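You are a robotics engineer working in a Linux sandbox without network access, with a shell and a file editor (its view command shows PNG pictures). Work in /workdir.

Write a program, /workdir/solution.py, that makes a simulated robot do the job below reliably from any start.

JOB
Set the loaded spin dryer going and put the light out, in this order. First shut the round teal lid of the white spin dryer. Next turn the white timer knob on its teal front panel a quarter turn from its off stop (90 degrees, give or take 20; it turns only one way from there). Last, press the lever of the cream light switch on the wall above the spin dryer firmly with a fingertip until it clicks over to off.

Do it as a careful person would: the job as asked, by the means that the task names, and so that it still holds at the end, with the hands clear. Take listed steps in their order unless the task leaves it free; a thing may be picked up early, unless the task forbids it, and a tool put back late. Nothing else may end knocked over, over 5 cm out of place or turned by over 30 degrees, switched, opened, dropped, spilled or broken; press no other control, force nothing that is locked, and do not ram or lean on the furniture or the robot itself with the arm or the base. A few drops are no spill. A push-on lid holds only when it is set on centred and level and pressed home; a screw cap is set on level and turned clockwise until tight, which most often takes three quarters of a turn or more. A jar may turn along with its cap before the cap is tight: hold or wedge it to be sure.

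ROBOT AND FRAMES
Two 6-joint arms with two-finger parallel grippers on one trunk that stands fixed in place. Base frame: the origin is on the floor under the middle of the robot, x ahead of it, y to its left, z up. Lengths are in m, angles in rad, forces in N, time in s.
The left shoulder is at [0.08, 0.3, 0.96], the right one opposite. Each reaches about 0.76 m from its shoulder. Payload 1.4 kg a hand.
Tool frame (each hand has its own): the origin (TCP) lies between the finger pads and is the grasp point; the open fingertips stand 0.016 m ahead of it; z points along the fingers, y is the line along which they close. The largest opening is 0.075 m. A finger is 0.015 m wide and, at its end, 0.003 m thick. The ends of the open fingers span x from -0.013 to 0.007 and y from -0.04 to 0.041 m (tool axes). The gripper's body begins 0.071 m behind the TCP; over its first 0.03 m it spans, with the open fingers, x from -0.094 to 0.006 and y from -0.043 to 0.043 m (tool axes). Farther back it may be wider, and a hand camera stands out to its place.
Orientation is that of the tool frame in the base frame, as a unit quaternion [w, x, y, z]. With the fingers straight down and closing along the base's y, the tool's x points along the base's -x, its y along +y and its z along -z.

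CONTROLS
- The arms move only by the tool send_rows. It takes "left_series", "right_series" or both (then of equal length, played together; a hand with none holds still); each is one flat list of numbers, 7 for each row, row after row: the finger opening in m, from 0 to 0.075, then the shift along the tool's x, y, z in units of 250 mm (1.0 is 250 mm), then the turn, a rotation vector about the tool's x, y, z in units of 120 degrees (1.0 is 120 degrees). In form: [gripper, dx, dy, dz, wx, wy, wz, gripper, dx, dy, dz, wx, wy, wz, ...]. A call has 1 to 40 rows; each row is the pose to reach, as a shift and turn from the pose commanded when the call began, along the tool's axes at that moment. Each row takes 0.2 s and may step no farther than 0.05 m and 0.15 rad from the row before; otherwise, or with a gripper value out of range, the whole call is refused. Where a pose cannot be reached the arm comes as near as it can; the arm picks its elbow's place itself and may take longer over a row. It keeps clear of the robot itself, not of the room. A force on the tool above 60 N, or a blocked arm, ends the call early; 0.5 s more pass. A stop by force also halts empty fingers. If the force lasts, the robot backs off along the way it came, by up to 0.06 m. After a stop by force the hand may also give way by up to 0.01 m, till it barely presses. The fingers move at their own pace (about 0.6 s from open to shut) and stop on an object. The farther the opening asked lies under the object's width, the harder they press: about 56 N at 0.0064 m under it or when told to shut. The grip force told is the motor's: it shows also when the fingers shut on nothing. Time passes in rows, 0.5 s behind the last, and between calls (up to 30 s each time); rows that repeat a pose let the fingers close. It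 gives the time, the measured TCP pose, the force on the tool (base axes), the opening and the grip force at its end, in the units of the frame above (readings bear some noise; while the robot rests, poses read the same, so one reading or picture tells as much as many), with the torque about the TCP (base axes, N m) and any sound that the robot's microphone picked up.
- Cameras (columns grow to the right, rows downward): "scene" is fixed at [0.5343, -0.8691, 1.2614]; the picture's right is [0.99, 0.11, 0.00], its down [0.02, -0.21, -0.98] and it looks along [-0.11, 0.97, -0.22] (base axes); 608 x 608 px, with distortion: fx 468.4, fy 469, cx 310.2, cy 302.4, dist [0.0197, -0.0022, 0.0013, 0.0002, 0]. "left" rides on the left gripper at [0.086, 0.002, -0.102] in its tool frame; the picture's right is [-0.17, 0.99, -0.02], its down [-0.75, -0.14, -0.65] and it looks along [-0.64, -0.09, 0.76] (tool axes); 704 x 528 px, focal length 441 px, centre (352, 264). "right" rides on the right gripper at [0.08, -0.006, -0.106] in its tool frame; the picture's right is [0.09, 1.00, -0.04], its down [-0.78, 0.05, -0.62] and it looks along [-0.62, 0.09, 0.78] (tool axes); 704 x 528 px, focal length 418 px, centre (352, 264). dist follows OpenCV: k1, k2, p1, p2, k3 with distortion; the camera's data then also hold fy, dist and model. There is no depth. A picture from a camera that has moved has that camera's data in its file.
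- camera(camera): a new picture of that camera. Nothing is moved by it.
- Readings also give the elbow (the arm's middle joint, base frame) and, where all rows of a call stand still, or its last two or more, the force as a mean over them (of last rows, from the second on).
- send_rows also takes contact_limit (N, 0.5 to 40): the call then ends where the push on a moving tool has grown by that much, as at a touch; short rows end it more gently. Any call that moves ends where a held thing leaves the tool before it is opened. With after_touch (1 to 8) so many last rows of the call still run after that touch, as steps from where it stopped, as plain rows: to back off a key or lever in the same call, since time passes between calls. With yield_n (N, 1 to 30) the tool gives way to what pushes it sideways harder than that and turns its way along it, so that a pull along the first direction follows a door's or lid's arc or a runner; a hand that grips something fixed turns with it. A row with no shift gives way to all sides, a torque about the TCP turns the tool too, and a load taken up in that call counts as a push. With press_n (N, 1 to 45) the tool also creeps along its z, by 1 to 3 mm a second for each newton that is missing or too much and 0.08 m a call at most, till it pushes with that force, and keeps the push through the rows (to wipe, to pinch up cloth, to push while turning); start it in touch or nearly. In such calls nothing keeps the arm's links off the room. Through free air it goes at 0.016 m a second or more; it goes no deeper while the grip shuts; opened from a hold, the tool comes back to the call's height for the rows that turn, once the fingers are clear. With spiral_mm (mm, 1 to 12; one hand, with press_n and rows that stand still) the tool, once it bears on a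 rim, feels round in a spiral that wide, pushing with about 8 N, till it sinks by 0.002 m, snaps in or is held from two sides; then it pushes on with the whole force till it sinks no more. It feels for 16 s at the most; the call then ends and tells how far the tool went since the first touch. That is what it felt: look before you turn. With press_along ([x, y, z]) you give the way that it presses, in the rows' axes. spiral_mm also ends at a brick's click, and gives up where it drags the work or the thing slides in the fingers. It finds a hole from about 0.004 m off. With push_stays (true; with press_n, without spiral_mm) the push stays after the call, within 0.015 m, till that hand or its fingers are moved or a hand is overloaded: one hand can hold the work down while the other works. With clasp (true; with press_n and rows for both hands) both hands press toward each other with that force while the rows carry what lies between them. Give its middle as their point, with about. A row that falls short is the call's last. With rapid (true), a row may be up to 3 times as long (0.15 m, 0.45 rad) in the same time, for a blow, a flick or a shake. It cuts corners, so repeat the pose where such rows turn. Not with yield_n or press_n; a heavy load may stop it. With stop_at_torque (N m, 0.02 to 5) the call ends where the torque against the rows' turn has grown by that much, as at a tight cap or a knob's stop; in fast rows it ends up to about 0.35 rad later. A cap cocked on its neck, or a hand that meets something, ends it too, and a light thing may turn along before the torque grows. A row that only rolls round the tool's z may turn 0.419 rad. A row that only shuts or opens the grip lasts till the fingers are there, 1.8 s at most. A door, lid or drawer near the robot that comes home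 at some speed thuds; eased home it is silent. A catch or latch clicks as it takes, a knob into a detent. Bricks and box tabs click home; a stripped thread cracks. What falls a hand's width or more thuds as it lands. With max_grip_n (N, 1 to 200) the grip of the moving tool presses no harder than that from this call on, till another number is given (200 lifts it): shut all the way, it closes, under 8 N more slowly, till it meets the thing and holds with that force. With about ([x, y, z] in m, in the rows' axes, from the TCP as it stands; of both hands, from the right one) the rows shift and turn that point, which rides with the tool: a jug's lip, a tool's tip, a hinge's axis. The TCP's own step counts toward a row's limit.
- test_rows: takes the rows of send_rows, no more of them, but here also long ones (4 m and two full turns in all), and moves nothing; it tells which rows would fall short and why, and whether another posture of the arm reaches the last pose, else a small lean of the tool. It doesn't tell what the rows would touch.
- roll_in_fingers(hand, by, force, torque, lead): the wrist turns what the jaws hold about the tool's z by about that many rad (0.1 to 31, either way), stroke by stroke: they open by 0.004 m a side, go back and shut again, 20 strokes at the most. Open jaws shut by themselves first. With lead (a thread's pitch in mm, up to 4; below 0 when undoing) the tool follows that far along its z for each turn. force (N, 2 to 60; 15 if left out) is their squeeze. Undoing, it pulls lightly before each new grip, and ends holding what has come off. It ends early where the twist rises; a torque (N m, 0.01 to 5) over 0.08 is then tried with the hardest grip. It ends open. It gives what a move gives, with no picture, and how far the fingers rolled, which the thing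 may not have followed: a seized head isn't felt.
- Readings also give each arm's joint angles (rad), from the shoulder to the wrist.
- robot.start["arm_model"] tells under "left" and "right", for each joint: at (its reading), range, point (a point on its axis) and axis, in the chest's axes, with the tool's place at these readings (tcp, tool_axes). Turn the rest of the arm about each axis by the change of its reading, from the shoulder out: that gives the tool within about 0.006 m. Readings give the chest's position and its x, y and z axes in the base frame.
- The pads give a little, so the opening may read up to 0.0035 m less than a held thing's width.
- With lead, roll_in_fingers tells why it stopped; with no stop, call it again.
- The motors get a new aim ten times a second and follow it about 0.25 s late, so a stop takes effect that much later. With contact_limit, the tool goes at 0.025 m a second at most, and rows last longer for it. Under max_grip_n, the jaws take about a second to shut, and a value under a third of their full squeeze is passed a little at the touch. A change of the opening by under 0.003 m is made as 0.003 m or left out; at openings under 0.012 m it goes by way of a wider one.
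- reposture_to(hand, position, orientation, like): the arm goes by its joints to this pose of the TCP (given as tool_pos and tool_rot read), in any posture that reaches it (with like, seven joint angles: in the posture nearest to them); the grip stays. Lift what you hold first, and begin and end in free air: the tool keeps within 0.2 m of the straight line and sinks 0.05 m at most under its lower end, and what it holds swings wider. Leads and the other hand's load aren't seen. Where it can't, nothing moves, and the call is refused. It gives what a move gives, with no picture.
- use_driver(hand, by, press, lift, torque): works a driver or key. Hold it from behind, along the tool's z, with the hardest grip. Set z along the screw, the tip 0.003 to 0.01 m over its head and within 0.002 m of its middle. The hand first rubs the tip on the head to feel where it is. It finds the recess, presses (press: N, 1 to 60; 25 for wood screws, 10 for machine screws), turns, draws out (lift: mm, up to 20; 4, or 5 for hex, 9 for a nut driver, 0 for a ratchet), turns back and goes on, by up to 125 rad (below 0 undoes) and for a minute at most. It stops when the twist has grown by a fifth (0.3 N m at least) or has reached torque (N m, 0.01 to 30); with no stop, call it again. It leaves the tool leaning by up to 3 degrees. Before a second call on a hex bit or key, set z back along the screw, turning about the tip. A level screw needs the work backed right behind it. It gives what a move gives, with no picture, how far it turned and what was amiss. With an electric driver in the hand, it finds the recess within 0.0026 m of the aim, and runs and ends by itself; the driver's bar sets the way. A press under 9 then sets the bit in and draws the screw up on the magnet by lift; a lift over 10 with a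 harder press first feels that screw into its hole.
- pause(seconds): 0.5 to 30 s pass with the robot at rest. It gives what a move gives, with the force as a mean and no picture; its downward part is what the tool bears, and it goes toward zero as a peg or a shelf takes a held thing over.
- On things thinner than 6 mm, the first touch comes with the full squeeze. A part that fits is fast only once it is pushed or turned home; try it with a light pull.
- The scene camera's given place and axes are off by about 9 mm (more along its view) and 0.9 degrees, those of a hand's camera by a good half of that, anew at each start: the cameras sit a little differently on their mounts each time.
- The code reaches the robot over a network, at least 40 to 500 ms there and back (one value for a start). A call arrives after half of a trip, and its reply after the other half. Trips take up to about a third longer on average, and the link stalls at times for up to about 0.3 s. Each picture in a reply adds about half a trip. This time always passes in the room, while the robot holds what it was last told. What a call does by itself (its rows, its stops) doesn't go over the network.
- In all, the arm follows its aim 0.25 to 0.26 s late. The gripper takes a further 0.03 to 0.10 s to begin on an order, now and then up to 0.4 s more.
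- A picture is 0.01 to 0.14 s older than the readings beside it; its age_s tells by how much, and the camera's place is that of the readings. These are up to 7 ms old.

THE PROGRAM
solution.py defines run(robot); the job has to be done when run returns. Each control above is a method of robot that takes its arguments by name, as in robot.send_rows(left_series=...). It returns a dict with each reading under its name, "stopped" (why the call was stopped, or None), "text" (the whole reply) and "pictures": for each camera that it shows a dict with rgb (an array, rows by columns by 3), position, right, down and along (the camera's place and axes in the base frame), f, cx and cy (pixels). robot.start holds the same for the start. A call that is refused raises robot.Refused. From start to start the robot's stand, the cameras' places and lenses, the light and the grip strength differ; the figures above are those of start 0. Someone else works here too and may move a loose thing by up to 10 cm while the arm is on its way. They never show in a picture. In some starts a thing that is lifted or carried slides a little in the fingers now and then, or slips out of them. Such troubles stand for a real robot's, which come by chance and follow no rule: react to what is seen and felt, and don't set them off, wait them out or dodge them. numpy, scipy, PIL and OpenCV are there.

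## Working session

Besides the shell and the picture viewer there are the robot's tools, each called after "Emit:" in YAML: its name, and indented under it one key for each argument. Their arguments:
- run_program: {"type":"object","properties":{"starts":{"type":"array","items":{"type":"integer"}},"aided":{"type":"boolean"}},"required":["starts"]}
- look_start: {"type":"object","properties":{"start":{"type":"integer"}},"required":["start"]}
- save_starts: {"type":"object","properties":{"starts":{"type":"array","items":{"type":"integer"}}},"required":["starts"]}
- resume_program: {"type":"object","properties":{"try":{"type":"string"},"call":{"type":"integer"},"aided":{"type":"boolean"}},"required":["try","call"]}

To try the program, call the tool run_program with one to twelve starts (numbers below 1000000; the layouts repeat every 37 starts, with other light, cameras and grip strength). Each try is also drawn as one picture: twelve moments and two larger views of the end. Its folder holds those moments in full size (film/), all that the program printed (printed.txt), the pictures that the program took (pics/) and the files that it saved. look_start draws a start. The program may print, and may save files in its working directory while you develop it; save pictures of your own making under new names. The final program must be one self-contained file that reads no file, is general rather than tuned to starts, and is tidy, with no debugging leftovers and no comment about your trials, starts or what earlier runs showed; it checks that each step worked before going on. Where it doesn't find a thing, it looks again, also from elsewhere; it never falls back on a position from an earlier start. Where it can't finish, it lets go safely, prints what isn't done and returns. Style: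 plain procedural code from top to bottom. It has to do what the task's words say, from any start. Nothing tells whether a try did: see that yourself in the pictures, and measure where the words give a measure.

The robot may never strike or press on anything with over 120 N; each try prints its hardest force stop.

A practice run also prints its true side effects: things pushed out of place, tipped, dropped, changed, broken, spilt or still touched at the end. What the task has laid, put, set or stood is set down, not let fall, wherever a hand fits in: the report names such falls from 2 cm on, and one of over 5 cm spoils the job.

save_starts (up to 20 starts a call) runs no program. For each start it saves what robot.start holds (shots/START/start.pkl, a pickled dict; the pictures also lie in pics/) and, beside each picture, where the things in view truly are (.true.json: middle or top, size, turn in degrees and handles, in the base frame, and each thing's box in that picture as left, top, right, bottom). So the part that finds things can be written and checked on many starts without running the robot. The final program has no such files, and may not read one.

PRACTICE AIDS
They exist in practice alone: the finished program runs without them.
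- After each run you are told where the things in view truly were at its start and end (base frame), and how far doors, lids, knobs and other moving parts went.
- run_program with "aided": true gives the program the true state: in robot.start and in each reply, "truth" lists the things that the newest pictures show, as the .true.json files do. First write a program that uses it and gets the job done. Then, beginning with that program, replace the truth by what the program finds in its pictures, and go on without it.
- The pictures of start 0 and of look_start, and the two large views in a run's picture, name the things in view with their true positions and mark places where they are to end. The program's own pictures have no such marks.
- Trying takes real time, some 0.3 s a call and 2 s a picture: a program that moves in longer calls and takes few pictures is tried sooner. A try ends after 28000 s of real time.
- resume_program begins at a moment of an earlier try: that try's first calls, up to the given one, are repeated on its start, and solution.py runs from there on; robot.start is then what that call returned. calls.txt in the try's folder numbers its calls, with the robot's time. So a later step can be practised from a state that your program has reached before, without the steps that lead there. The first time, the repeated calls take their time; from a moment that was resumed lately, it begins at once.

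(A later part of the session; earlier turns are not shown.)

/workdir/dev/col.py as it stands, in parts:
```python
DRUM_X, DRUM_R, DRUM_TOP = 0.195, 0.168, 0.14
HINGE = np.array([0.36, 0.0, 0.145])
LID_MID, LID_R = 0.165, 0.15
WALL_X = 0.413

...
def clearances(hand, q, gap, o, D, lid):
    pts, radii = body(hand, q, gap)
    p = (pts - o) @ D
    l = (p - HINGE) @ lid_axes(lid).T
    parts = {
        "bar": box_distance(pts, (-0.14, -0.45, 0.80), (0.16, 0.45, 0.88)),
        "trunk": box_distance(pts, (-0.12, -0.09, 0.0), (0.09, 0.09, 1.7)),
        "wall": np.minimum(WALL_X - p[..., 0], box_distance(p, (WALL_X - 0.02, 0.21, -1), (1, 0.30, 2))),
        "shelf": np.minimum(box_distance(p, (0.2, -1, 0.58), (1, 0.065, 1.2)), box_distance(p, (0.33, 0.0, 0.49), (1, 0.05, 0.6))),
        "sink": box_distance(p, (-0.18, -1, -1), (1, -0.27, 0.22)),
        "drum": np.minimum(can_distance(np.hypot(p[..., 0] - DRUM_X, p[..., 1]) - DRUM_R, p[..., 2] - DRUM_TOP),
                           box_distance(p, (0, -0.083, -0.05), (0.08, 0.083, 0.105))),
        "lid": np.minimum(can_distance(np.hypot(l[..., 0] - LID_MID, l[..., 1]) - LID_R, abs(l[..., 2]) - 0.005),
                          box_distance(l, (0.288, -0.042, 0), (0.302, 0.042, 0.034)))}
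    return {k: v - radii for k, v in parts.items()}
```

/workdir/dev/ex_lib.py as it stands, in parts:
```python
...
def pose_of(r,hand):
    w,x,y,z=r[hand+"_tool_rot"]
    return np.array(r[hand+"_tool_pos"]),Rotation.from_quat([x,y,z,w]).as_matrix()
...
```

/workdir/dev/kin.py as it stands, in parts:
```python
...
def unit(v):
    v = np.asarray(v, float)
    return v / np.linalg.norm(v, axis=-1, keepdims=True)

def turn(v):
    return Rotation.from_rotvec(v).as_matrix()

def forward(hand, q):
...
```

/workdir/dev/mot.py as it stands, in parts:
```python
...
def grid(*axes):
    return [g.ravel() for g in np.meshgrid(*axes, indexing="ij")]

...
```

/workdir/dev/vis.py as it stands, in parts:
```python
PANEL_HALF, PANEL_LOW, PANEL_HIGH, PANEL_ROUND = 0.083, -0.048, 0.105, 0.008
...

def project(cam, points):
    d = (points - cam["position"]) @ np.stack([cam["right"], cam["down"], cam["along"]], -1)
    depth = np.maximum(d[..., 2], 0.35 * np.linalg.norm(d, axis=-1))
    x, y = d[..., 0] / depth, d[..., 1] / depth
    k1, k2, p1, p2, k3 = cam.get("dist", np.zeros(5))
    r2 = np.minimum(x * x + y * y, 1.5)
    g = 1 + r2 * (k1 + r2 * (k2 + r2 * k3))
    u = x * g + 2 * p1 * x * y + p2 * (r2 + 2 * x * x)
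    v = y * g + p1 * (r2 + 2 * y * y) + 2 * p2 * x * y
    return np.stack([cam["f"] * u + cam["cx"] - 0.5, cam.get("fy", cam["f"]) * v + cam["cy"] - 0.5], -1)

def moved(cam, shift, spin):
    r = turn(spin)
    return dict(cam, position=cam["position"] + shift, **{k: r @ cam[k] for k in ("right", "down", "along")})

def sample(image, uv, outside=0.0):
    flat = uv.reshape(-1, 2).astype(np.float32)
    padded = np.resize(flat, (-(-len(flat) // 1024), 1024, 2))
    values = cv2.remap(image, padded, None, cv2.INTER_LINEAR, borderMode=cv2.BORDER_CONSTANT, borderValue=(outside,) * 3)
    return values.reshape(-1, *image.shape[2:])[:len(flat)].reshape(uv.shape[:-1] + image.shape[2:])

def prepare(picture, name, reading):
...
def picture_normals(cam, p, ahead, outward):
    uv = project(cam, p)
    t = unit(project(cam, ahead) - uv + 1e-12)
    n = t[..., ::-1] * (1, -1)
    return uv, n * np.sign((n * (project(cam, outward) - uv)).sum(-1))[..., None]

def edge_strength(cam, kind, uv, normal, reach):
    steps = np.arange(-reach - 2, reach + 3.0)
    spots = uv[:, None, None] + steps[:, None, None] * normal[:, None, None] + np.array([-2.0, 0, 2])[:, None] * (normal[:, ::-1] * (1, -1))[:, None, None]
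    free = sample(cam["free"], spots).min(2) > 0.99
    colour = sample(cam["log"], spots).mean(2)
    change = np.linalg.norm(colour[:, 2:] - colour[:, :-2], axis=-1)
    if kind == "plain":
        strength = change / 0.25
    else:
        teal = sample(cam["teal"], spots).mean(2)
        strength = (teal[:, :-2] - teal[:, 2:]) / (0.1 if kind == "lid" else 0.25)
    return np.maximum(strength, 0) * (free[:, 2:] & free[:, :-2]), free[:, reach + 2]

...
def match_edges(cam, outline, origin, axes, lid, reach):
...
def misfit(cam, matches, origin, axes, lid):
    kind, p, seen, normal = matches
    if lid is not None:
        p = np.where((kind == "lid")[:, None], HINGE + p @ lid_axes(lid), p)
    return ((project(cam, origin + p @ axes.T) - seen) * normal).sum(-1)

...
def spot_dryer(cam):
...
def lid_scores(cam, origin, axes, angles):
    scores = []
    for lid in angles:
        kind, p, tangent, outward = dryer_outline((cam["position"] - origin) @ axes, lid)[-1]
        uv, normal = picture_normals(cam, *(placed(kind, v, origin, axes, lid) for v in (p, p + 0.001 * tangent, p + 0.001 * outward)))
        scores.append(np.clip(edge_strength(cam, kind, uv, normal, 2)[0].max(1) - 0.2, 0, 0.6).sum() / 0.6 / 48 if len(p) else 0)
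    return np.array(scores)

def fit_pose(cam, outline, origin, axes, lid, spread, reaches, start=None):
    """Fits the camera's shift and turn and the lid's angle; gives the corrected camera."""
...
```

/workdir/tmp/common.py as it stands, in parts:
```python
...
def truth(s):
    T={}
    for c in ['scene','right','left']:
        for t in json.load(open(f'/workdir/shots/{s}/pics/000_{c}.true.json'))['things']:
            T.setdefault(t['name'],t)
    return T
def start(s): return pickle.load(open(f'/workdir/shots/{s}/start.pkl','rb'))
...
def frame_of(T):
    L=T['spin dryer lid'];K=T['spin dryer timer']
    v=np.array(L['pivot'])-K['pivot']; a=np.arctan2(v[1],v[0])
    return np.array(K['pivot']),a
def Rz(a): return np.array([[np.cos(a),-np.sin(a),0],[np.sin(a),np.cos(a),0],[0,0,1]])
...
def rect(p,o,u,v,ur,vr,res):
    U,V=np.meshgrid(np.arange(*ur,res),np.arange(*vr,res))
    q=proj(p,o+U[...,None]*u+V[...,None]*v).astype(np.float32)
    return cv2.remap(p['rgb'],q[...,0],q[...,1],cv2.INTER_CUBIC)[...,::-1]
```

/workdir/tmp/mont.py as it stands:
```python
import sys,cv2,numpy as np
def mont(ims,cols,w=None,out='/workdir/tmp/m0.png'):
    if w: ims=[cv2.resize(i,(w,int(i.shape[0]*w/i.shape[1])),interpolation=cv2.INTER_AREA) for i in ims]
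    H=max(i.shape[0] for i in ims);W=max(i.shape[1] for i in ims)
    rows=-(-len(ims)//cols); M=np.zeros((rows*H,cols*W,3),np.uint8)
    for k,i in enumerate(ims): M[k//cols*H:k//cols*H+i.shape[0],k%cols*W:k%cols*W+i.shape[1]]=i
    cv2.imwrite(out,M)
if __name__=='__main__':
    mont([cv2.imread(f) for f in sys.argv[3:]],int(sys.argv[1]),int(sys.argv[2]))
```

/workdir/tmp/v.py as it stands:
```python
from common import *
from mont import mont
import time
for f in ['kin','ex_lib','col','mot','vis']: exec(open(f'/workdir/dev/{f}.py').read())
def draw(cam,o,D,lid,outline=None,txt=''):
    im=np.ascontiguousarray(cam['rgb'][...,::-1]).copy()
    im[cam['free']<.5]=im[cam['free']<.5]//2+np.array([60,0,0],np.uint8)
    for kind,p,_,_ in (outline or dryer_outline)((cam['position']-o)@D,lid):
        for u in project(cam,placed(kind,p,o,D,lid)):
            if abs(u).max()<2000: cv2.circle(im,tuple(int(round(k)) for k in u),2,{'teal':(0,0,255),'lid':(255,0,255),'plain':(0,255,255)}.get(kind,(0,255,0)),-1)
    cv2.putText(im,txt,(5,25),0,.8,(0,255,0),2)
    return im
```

```bash
cd /workdir/dev && python3 - <<'E'
s=open('vis.py').read()
a=s.index('def project')
s='''PANEL_HALF, PANEL_LOW, PANEL_HIGH, PANEL_ROUND = 0.082, -0.0513, 0.0996, 0.0045
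WINDOW_HALF, WINDOW_LOW, WINDOW_HIGH = 0.0453, 0.061, 0.088
KNOB_FOOT_R, KNOB_FACE_R, KNOB_HEIGHT = 0.0205, 0.019, 0.0205
RIM_R, MOUTH_R, BASKET_R, BASKET_TOP = 0.16, 0.1494, 0.119, 0.105
SKIRT_Z = -0.277
LID_UNDER, LID_OVER = -0.017, -0.008

'''+s[a:]
open('vis.py','w').write(s)
s=open('col.py').read().replace('0.195, 0.168, 0.14','0.195, 0.1705, 0.126').replace('0.165, 0.15\n','0.165, 0.1634\n').replace('abs(l[..., 2]) - 0.005','abs(l[..., 2] + 0.008) - 0.01')
open('col.py','w').write(s)
E
cd /workdir/tmp && cat > t2.py <<'E'
exec(open('v.py').read())
from scipy.optimize import least_squares
items=pickle.load(open('fits.pkl','rb'))
for k,s in enumerate([24,4,15,18,36,32]):
    for h in ['left','right']:
        L=[it for it in items[k*13:k*13+13] if it[0]['name']==h and it[5]>70 and it[5]>.75*it[6]]
        def res(d):
            out=[]
            for cam,o,D,lid,x,g,sh in L:
                p,R=cam['tool'];p2,R2,_=forward(h,cam['joints']+d[:6])
                c=p2+R2@(R.T@(cam['position']-p)+d[6:9])
                out+=[(c-cam['position']-x[:3])/.003,(Rotation.from_matrix(R2@turn(d[9:])@R.T).as_rotvec()-x[3:6])/.008]
            return np.concatenate(out+[d/np.array([.05]*6+[.003]*3+[.006]*3)])
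        f=least_squares(res,np.zeros(12));rr=f.fun[:-12].reshape(-1,6)
        print(s,h,'dq',np.degrees(f.x[:6]).round(1),(f.x[6:9]*1000).round(0),'rms mm %.1f deg %.2f'%(np.sqrt((rr[:,:3]**2).mean())*3,np.sqrt((rr[:,3:]**2).mean())*.46),len(L))
        if k<2:
          for cam,o,D,lid,x,g,sh in L:
            p,R=cam['tool'];tip=x[:3]+(turn(x[3:6])-np.eye(3))@(p-cam['position'])
            print('    ',cam['joints'].round(1),'cam',(x[:3]*1000).round(0),'tcp',(tip*1000).round(0),'rot tool',np.degrees(x[3:6]@R).round(1),g,sh)
X=np.array([it[4] for it in items if it[0]['name']=='scene' and it[5]>.7*it[6]]);print(len(X),X.mean(0),X.std(0))
E
python3 t2.py
```

```text
24 left dq [ 1.9  2.  -0.4  3.5 -0.4  3. ] [-1. -3. -1.] rms mm 1.7 deg 0.18 1
     [-0.9  0.7  0.8  1.4  0.3 -1.7] cam [  9.  14. -15.] tcp [  6.  18. -16.] rot tool [-5.7 -0.8  3.3] 111 129
24 right dq [-0.7  1.1 -1.4  3.4  0.2 -0.3] [ 2. -1.  4.] rms mm 3.8 deg 0.31 6
     [ 0.5 -0.6  2.2  1.   0.   0. ] cam [-4. -5. -2.] tcp [-6. -7. -8.] rot tool [0.2 2.9 0.6] 182 199
     [ 0.7  0.4  2.6 -1.  -0.4 -1.7] cam [11. -8. -7.] tcp [  9. -10. -14.] rot tool [-3.  -0.3 -1.3] 175 187
     [-0.5  0.9  1.4  1.3  1.1 -1.6] cam [3. 3. 2.] tcp [5. 2. 3.] rot tool [-1.5 -0.9  2.6] 150 165
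     [ 0.3  0.5  2.6 -1.1  0.4  1. ] cam [ 3. -4. -5.] tcp [  2.  -4. -13.] rot tool [2.3 1.6 1.6] 122 126
     [ 0.7  0.5  1.2  0.9 -0.2  1.7] cam [  5.   3. -10.] tcp [  1.  -2. -11.] rot tool [ 3.3 -1.3  0.2] 76 101
     [ 0.6  0.9  0.7  1.2 -0.2 -0.5] cam [  1. -10.  -1.] tcp [ -3. -13.  -7.] rot tool [-1.6  2.8 -0.7] 97 107
4 left dq [ 0.3  0.5 -0.4  0.7 -1.2 -1.4] [ 1.  3. -2.] rms mm 1.7 deg 0.38 4
     [-0.6  0.7  1.8  1.3  1.  -1.9] cam [ 1. -2.  1.] tcp [-3. -1.  3.] rot tool [-1.1 -0.2 -1.7] 134 145
     [ 1.  -0.2  1.7  1.3 -0.2  1.9] cam [-2.  4. -2.] tcp [1. 1. 3.] rot tool [ 0.4 -2.6 -2.1] 75 88
     [-0.2 -0.6  2.5  0.8  0.5 -1.7] cam [-6. -2.  3.] tcp [-8. -2.  1.] rot tool [-0.7  0.1 -1.1] 161 186
     [ 1.3  0.2  1.8  1.4 -0.7  0.6] cam [-1.  1.  0.] tcp [-1.  3.  2.] rot tool [ 1.9 -1.  -2.1] 100 107
4 right dq [-0.6  0.7 -0.1  0.5  1.9 -4. ] [3. 3. 2.] rms mm 2.1 deg 0.31 6
     [ 1.1 -0.6  2.2  1.  -0.   0. ] cam [-2. -3. -6.] tcp [-8. -1. -8.] rot tool [-0.6  0.6 -3.4] 204 238
     [ 0.8  1.3  1.2 -0.8  0.7 -1.6] cam [ 7.  1. -6.] tcp [  2.  -3. -11.] rot tool [-0.5 -2.2 -3.2] 116 120
     [ 0.6  0.8  2.1 -0.8  0.9  0.7] cam [ 3. -6. -8.] tcp [-2. -4. -5.] rot tool [-0.2  1.4 -3.3] 152 161
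     [ 0.6  0.9  0.7  1.1  0.6 -0.8] cam [ 5. -1. -9.] tcp [-0. -1. -7.] rot tool [-0.6 -1.1 -2.9] 169 182
     [ 0.9  0.5  2.1 -0.5  0.3 -0.7] cam [10. -2. -7.] tcp [  3.  -2. -10.] rot tool [-1.3 -0.4 -3.8] 122 146
     [0.7 0.4 1.6 0.4 0.7 0.5] cam [ 1. -5. -9.] tcp [-4. -2. -7.] rot tool [-0.2  1.1 -3.2] 206 228
15 left dq [-1.7 -1.5  2.  -3.9  2.3 -1.2] [-5.  0.  1.] rms mm 2.9 deg 0.33 5
15 right dq [ 0.4 -0.6  0.8 -1.1 -0.7 -0.2] [ 1. -1.  0.] rms mm 2.1 deg 0.47 5
18 left dq [-0.1  1.2 -0.3  1.7  1.8  1.6] [-5.  1.  6.] rms mm 3.7 deg 0.24 3
18 right dq [-0.  -2.3  2.1 -3.5  0.5  0.6] [ 1.  2. -6.] rms mm 3.2 deg 0.21 4
36 left dq [ 1.3  0.9 -0.   1.8 -0.7 -1.2] [-2. -1.  0.] rms mm 1.6 deg 0.40 2
36 right dq [-0.8  1.1 -1.4  3.5  1.  -0.8] [ 1. -3.  8.] rms mm 4.1 deg 0.29 6
32 left dq [ 0.3  0.1 -0.3  1.1 -0.7  0.4] [-3.  3. -2.] rms mm 2.9 deg 0.38 5
32 right dq [-1.4  0.9 -1.2  4.6  0.4 -2.7] [0. 3. 4.] rms mm 2.0 deg 0.28 6
39 [ 0.0014  0.0003  0.0001 -0.0008 -0.0022  0.0002 -0.    ] [0.0035 0.0061 0.003  0.009  0.0072 0.0082 0.    ]
```

```bash
cd /workdir/tmp && cat > t3.py <<'E'
exec(open('v.py').read())
ims=[];A=[]
for s in range(40):
    d=start(s)
    for h in ['left','right']:
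        p,R=pose_of(d,h)
        im=rect(d['pictures'][h],p+R[:,0]*.004,R[:,1],-R[:,2],(-.07,.07),(-.04,.04),.0002)[:400,:700]
        A.append(im)
        im=np.ascontiguousarray((255*(im/255.)**0.7).astype(np.uint8))
        for g in range(0,700,50): cv2.line(im,(0,g),(700,g),(0,0,255),1); cv2.line(im,(g,0),(g,400),(0,0,255),1)
        for y in (-.0375,.0375): cv2.circle(im,(int(350+y/.0002),200-80),4,(0,255,0),-1)
        ims.append(im)
mont(ims[:12],3)
E
python3 t3.py
```

```text
(no output)
```

View /workdir/tmp/m0.png

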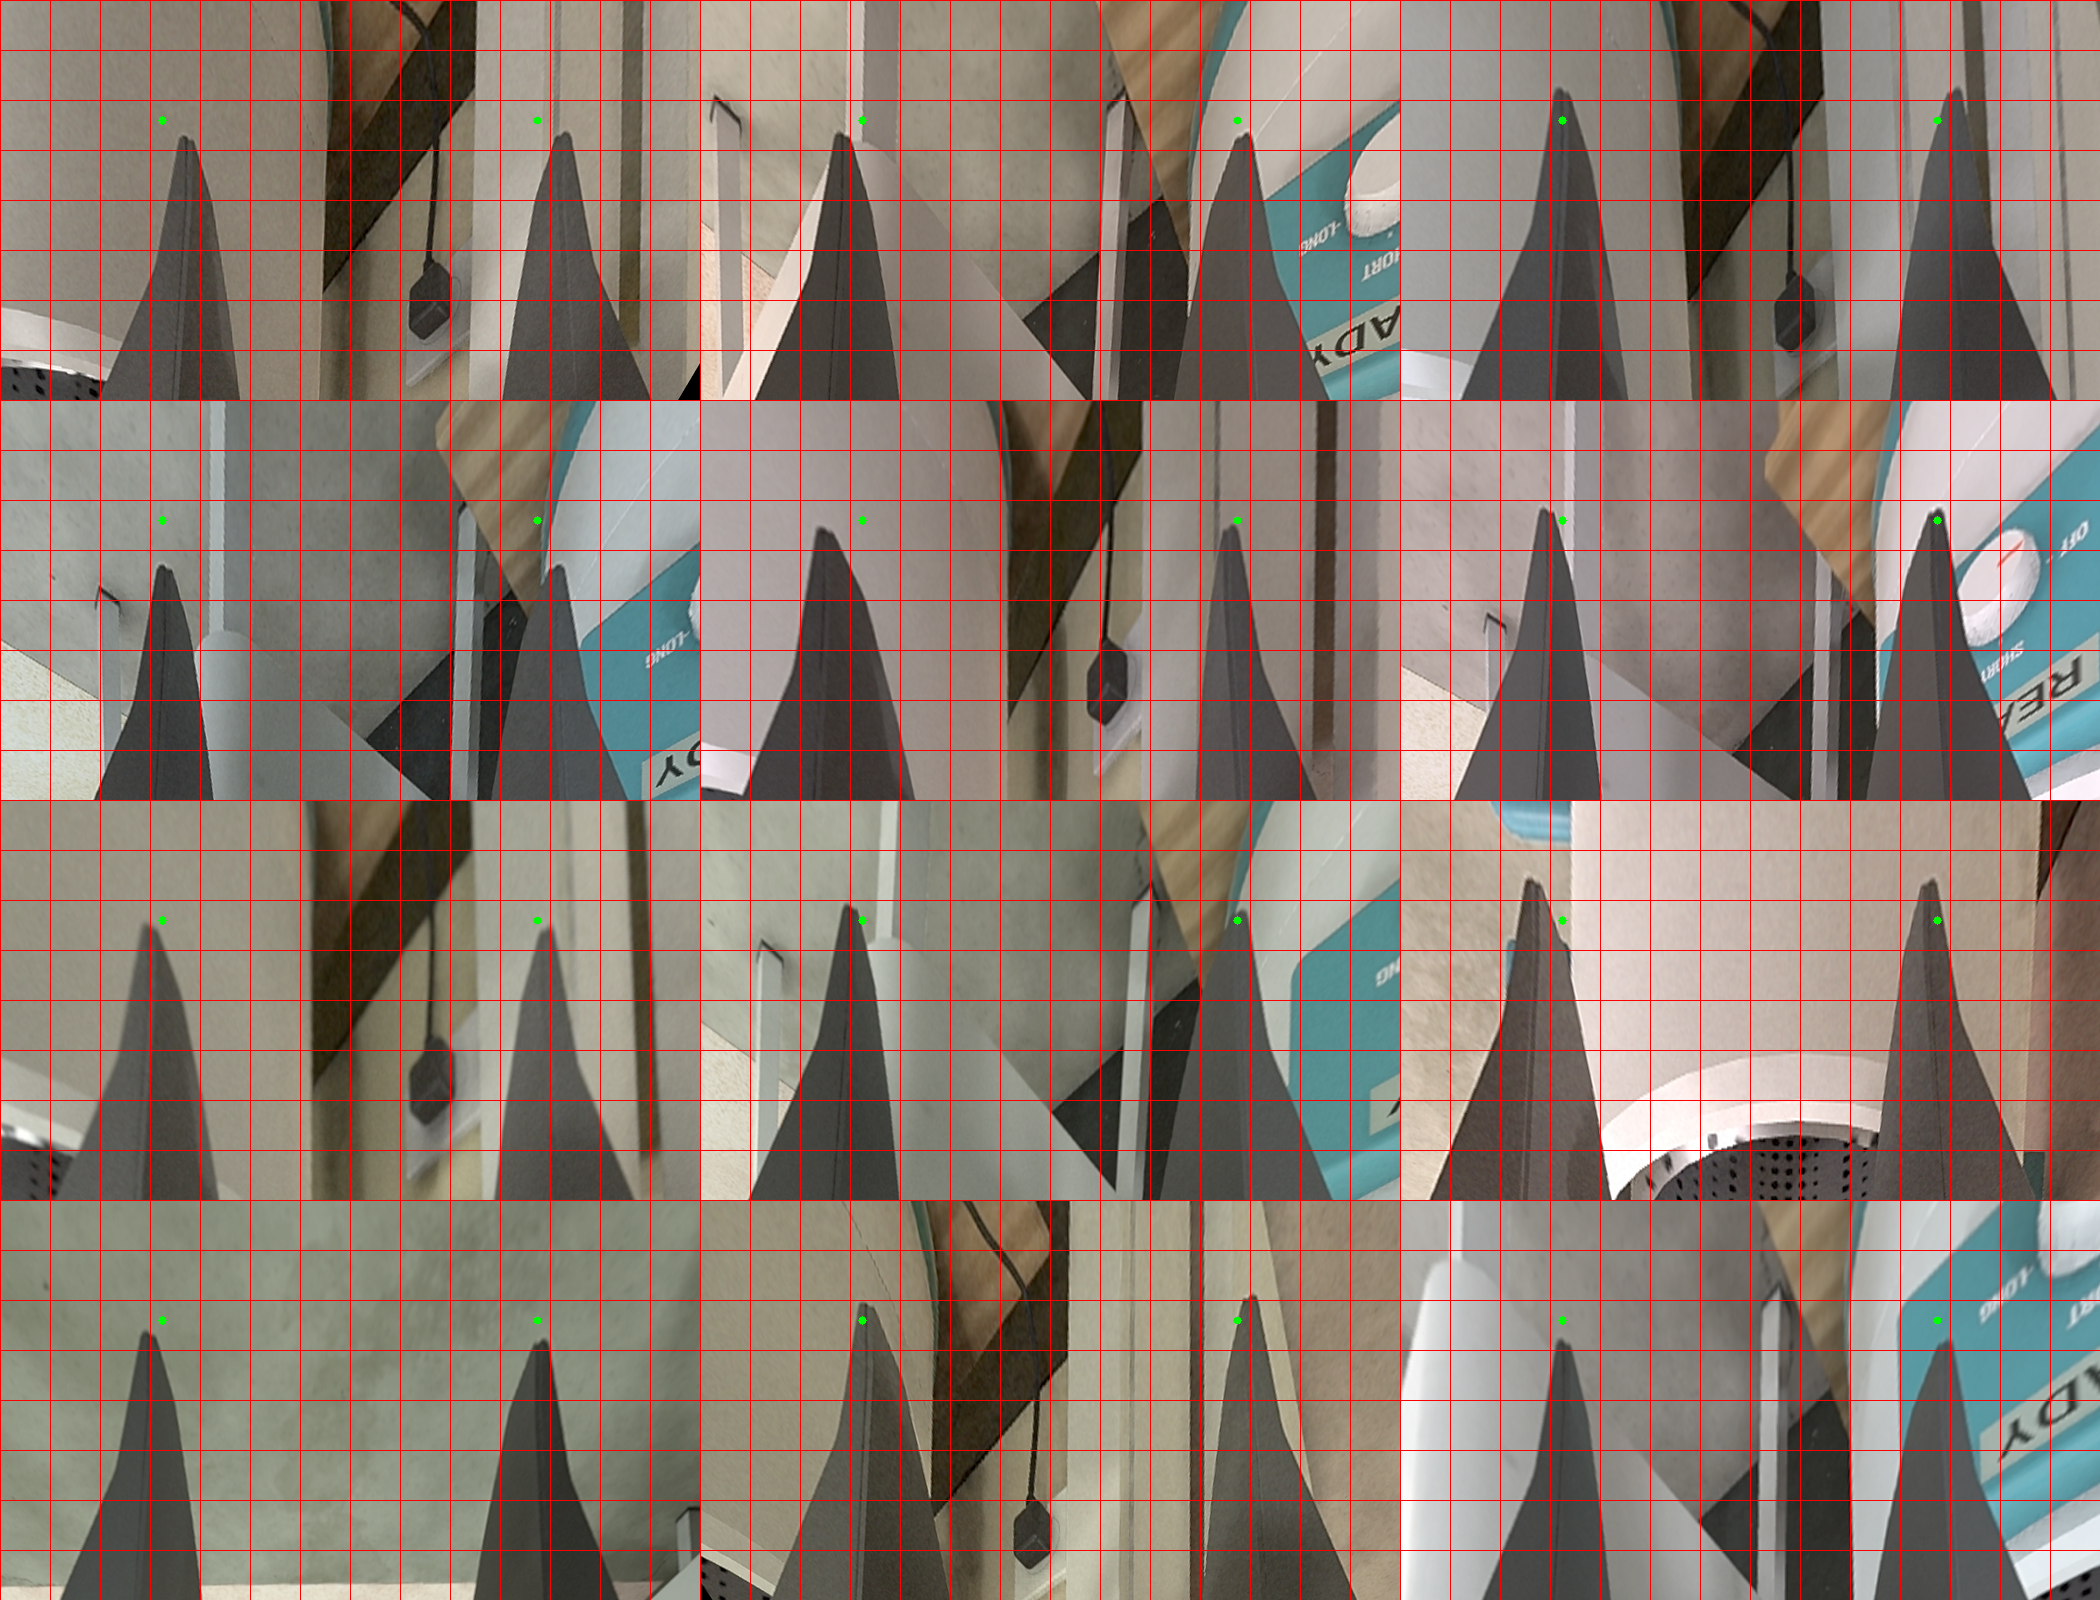

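```bash
cd /workdir/dev && python3 - <<'E'
s=open('vis.py').read()
s=s.replace('''    else:
        teal = sample(cam["teal"], spots).mean(2)''','''    elif kind == "black":
        strength = (colour[:, 2:] - colour[:, :-2]).mean(-1) / 0.2
    else:
        teal = sample(cam["teal"], spots).mean(2)''')
s+='''
FINGER_EDGE = np.array([(0.004, 0.017, -0.034), (0.004, 0.0075, -0.010), (0.004, 0.003, 0.016), (0.004, 0, 0.016), (-0.005, 0, 0.016), (-0.018, 0, 0.001)])
OPEN = 0.075

def finger_outline(eye, lid):
    parts = []
    for side in (-1, 1):
        corners = (FINGER_EDGE + (0, OPEN / 2, 0)) * (1, side, 1)
        for a, b, outward in zip(corners, corners[1:], ((0, side, 0), (0, side, 0), (0, 0, 1), (0, -side, 0), (0, -side, 0))):
            p = a + np.linspace(0.2, 0.8, 6)[:, None] * (b - a)
            parts.append(("black", p, np.tile(unit(b - a), (6, 1)), np.tile(outward, (6, 1))))
    return parts

def best_shifts(cam, outline, origin, axes, shifts):
    """Scores shifts of a thing by the contrast across its outline."""
    score, count = 0, 0
    for kind, p, tangent, outward in outline((cam["position"] - origin) @ axes, None):
        normal = picture_normals(cam, *(origin + v @ axes.T for v in (p, p + 0.001 * tangent, p + 0.001 * outward)))[1]
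        uv = project(cam, origin + p @ axes.T + shifts[:, None])
        step = sample(cam["log"], uv + 3 * normal) - sample(cam["log"], uv - 3 * normal)
        contrast = step.mean(-1) / 0.5 if kind == "black" else np.linalg.norm(step, axis=-1) / 0.2
        score = score + (np.clip(contrast, -1, 1) * (sample(cam["free"], uv + 4 * normal) * sample(cam["free"], uv - 4 * normal) > 0.99)).sum(-1)
        count += len(p)
    return score / count

def mount_error(views):
    """How far a hand's camera sits from its given place (tool axes), by the open fingers in its pictures."""
    cam = dict(views[0], log=np.mean([v["log"] for v in views], 0), free=np.ones_like(views[0]["free"]))
    pos, rot = cam["tool"]
    across = np.arange(-0.012, 0.0121, 0.001)
    shifts = np.stack(grid(across, across, np.arange(-0.015, 0.0151, 0.003)), -1) @ np.stack([cam["right"], cam["down"], cam["along"]])
    shift = -shifts[best_shifts(cam, finger_outline, pos, rot, shifts).argmax()]
    x, good, shown = fit_pose(cam, finger_outline, pos, rot, None, [0.005] * 3 + [0.005] * 4, [6, 4, 3], np.r_[shift, 0, 0, 0, 0])
    return x[:3] @ rot, x[3:6] @ rot, good / shown
'''
open('vis.py','w').write(s)
E
cd ../tmp && cat > t4.py <<'E'
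exec(open('v.py').read())
X=[];RR=[]
for s in range(40):
    d=start(s)
    for h in ['left','right']:
        cam=prepare(d['pictures'][h],h,d);a,b,g=mount_error([cam]);X.append(np.r_[a*1000,np.degrees(b),g])
        p,R=cam['tool'];c=dict(moved(cam,R@a,R@b),free=cam['free']*0+1);m,_=match_edges(c,finger_outline,p,R,None,5)
        r=misfit(c,m,p,R,None)
        if len(r)==60: RR.append(r)
X=np.array(X);print(X.mean(0),X.std(0),np.sort(X[:,-1])[:20]);print(np.median(RR,0).reshape(10,6).round(1))
ims=[]
for s in range(40):
    d=start(s);T=truth(s);o,a=frame_of(T);cam=prepare(d['pictures']['scene'],'scene',d);t=time.time()
    res=[]
    for P in spot_dryer(cam):
        x,g,sh=fit_pose(cam,dryer_outline,P[:3],Rz(P[3]),None,[.3]*3+[.3]*3+[1],[12,9,7,5,4,3]);res.append((g,sh,P,x))
    g,sh,P,x=max(res,key=lambda r:r[0]);c=moved(cam,x[:3],x[3:6]);A=np.radians(np.arange(0,92,1.5));sc=lid_scores(c,P[:3],Rz(P[3]),A)
    print(s,((P[:3]-o)*1000).round(),np.degrees(P[3]-a).round(),g,sh,'lid',np.degrees(A[sc.argmax()]).round(1),T['spin dryer lid']['now'],sc.max().round(2),'%.1fs'%(time.time()-t))
E
python3 t4.py
```

```text
[-1.478  -0.134   0.9303  0.0038  0.0088 -0.      0.8956] [3.9696 2.7709 4.7057 0.0866 0.0369 0.0806 0.1135] [0.4333 0.55   0.5667 0.6    0.6    0.7333 0.7667 0.7667 0.7833 0.7833 0.8    0.8167 0.8167 0.8333 0.8333 0.8333 0.8333 0.8333 0.8333 0.85  ]
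[[-0.5 -0.2 -0.2 -0.1  0.   0.1]
 [-0.1  0.   0.   0.1  0.1  0.1]
 [-0.2 -0.2 -0.2 -0.   0.2  0.4]
 [ 0.4  0.5  0.4  0.4  0.5  0.4]
 [-0.4 -0.4 -0.5 -0.6 -0.6 -0.6]
 [-0.7 -0.4 -0.3 -0.1 -0.1  0. ]
 [-0.  -0.  -0.   0.   0.1  0.1]
 [-0.1 -0.1 -0.1  0.1  0.2  0.4]
 [ 0.4  0.4  0.4  0.4  0.4  0.4]
 [-0.6 -0.6 -0.6 -0.6 -0.7 -0.6]]
0 [-16.  54. -25.] -1.0 151 165 lid 69.0 68.3 0.98 0.5s
1 [-19.  50. -31.] 4.0 149 162 lid 54.0 52.8 0.92 0.4s
2 [  5.  20. -59.] 1.0 149 190 lid 66.0 67.1 1.0 0.4s
3 [  71.  162. -188.] 21.0 59 180 lid 45.0 74.5 0.13 0.3s
4 [-52.  84. -74.] 7.0 175 180 lid 42.0 40.5 0.76 0.4s
5 [ 33.  49. -63.] 5.0 106 159 lid 69.0 65.1 0.68 0.4s
6 [ 10.  22. -13.] -0.0 160 180 lid 46.5 45.3 0.94 0.6s
7 [ 81. 173. -94.] -2.0 164 195 lid 52.5 51.5 0.34 0.4s
8 [24. 10. -6.] 2.0 137 160 lid 45.0 45.0 0.8 0.4s
9 [ 29.  86. -59.] 1.0 113 181 lid 49.5 49.1 0.52 0.3s
10 [ 2. -8. -1.] 2.0 133 161 lid 78.0 76.0 0.94 0.3s
11 [ -2.   4. -26.] 8.0 149 159 lid 61.5 59.6 0.98 0.4s
12 [  7.  55. -41.] 7.0 142 159 lid 79.5 81.4 0.96 0.5s
13 [ 38.  56. -12.] -6.0 139 179 lid 82.5 84.5 0.98 0.4s
14 [ 130.  264. -205.] 108.0 39 133 lid 39.0 55.3 0.17 0.3s
15 [ 555.  248. -210.] 70.0 60 157 lid 34.5 43.4 0.18 0.3s
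16 [ -8.  31. -15.] 0.0 153 183 lid 58.5 58.7 0.89 0.4s
17 [ 242.  238. -149.] 2.0 155 176 lid 40.5 39.7 0.73 0.4s
18 [-17. -18.  11.] 9.0 147 184 lid 91.5 88.0 0.67 0.4s
19 [102. 139. -57.] 5.0 157 182 lid 43.5 44.9 0.68 0.5s
20 [ 29.   5. -16.] 6.0 116 161 lid 81.0 82.7 0.98 0.4s
21 [ 35.  62. -43.] 1.0 181 194 lid 64.5 62.4 0.4 0.4s
22 [ 23.  17. -11.] 5.0 149 170 lid 85.5 84.2 0.97 0.4s
23 [  99.  194. -214.] 112.0 43 131 lid 4.5 73.9 0.09 0.4s
24 [ 20.   7. -28.] 6.0 142 165 lid 85.5 86.1 0.94 0.4s
25 [  93.  195. -206.] 116.0 44 137 lid 87.0 79.5 0.16 0.3s
26 [ 18. 113. -41.] 10.0 194 194 lid 66.0 66.9 1.0 0.4s
27 [ 26.   1. -39.] 6.0 107 120 lid 84.0 84.4 0.93 0.5s
28 [ -0.  17. -41.] 14.0 116 132 lid 82.5 83.5 0.96 0.7s
29 [ 45.  31. -28.] -6.0 103 176 lid 54.0 52.0 0.42 0.4s
30 [  3.   4. -12.] -10.0 149 158 lid 42.0 41.0 0.69 0.5s
31 [ 176.  200. -211.] 108.0 40 137 lid 4.5 69.1 0.08 0.3s
32 [  -7.  182. -103.] 1.0 155 178 lid 69.0 71.9 1.0 0.4s
33 [ 21.  65. -30.] 12.0 169 194 lid 85.5 84.8 0.78 0.3s
34 [ -0.  19. -29.] 7.0 144 166 lid 78.0 80.0 0.97 0.4s
35 [ 21.  33. -34.] 3.0 148 177 lid 70.5 71.2 0.98 0.4s
36 [  0.  48. -15.] 10.0 153 174 lid 78.0 76.7 0.97 0.4s
37 [13. 16. -7.] -1.0 138 187 lid 70.5 68.3 0.76 0.3s
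38 [ 36.  66. -51.] -4.0 144 182 lid 54.0 52.8 0.95 0.4s
39 [ 63. 112. -71.] 9.0 170 183 lid 69.0 67.1 0.9 0.5s
```

```bash
cd /workdir/tmp && cat > t5.py <<'E'
exec(open('v.py').read())
PW,PH,PT=0.035,0.0575,0.005
def plate(eye,lid):
    X,Y,Z=np.eye(3);parts=[]
    for side,e,run,h in ((Y,PW,Z,PH),(-Y,PW,Z,PH),(Z,PH,Y,PW),(-Z,PH,Y,PW)):
        p=e*side+np.linspace(-h+.005,h-.005,12)[:,None]*run+X*(PT if eye@side>e else 0.001)
        parts.append(('plain',p,np.tile(run,(12,1)),np.tile(side,(12,1))))
    return parts
T=truth(0);o,a=frame_of(T);D=Rz(a);S=o+D@[.408,.14,.575]
ims=[];cams=[]
for r,c in pickle.load(open('../runs/004_start0/log.pkl','rb'))[4:8]:
    cam=prepare(c['pictures']['left'],'left',r)
    g=np.arange(-.05,.05,.001);sh=np.stack(grid([-.01,-.005,0,.005,.01],g,g),-1)@D.T
    sc=best_shifts(cam,plate,S,D,sh);s0=sh[sc.argmax()]
    x,g,n=fit_pose(cam,plate,S,D,None,[.01]*3+[.05]*4,[8,6,4,3],np.r_[-s0,0,0,0,0]);print(s0,sc.max(),x,g,n)
    c=moved(cam,x[:3],x[3:6]);cams.append(c);print((c['position']-S)@D)
    im=np.ascontiguousarray(rect(dict(c,cx=c['cx']-.5,cy=c['cy']-.5),S,-D[:,1],-D[:,2],(-.05,.05),(-.08,.08),.0002)[:800,:500])
    for g in range(0,800,50): cv2.line(im,(0,g),(700,g),(0,0,255),1); cv2.line(im,(g,0),(g,800),(0,0,255),1)
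    ims.append(im)
mont(ims,4)
E
python3 t5.py
```

```text
[-0.0179  0.0317  0.013 ] 0.9386108 [ 0.0003 -0.0066 -0.0044  0.054   0.0326 -0.0345  0.    ] 41 48
[-0.3192  0.3081 -0.1594]
[0.002 0.012 0.015] 0.8676481 [-0.0036 -0.0052 -0.0061  0.0415  0.0373 -0.0164  0.    ] 35 48
[-0.1956  0.1894 -0.0709]
[0.0027 0.0113 0.018 ] 0.84261173 [-0.0046 -0.0061 -0.0114  0.0256  0.0325 -0.011   0.    ] 33 48
[-0.1387  0.1306 -0.0984]
[0.0014 0.0057 0.015 ] 0.60744387 [ 0.0014 -0.001  -0.0101  0.0151  0.0244 -0.017   0.    ] 16 34
[-0.115  0.114 -0.093]
```

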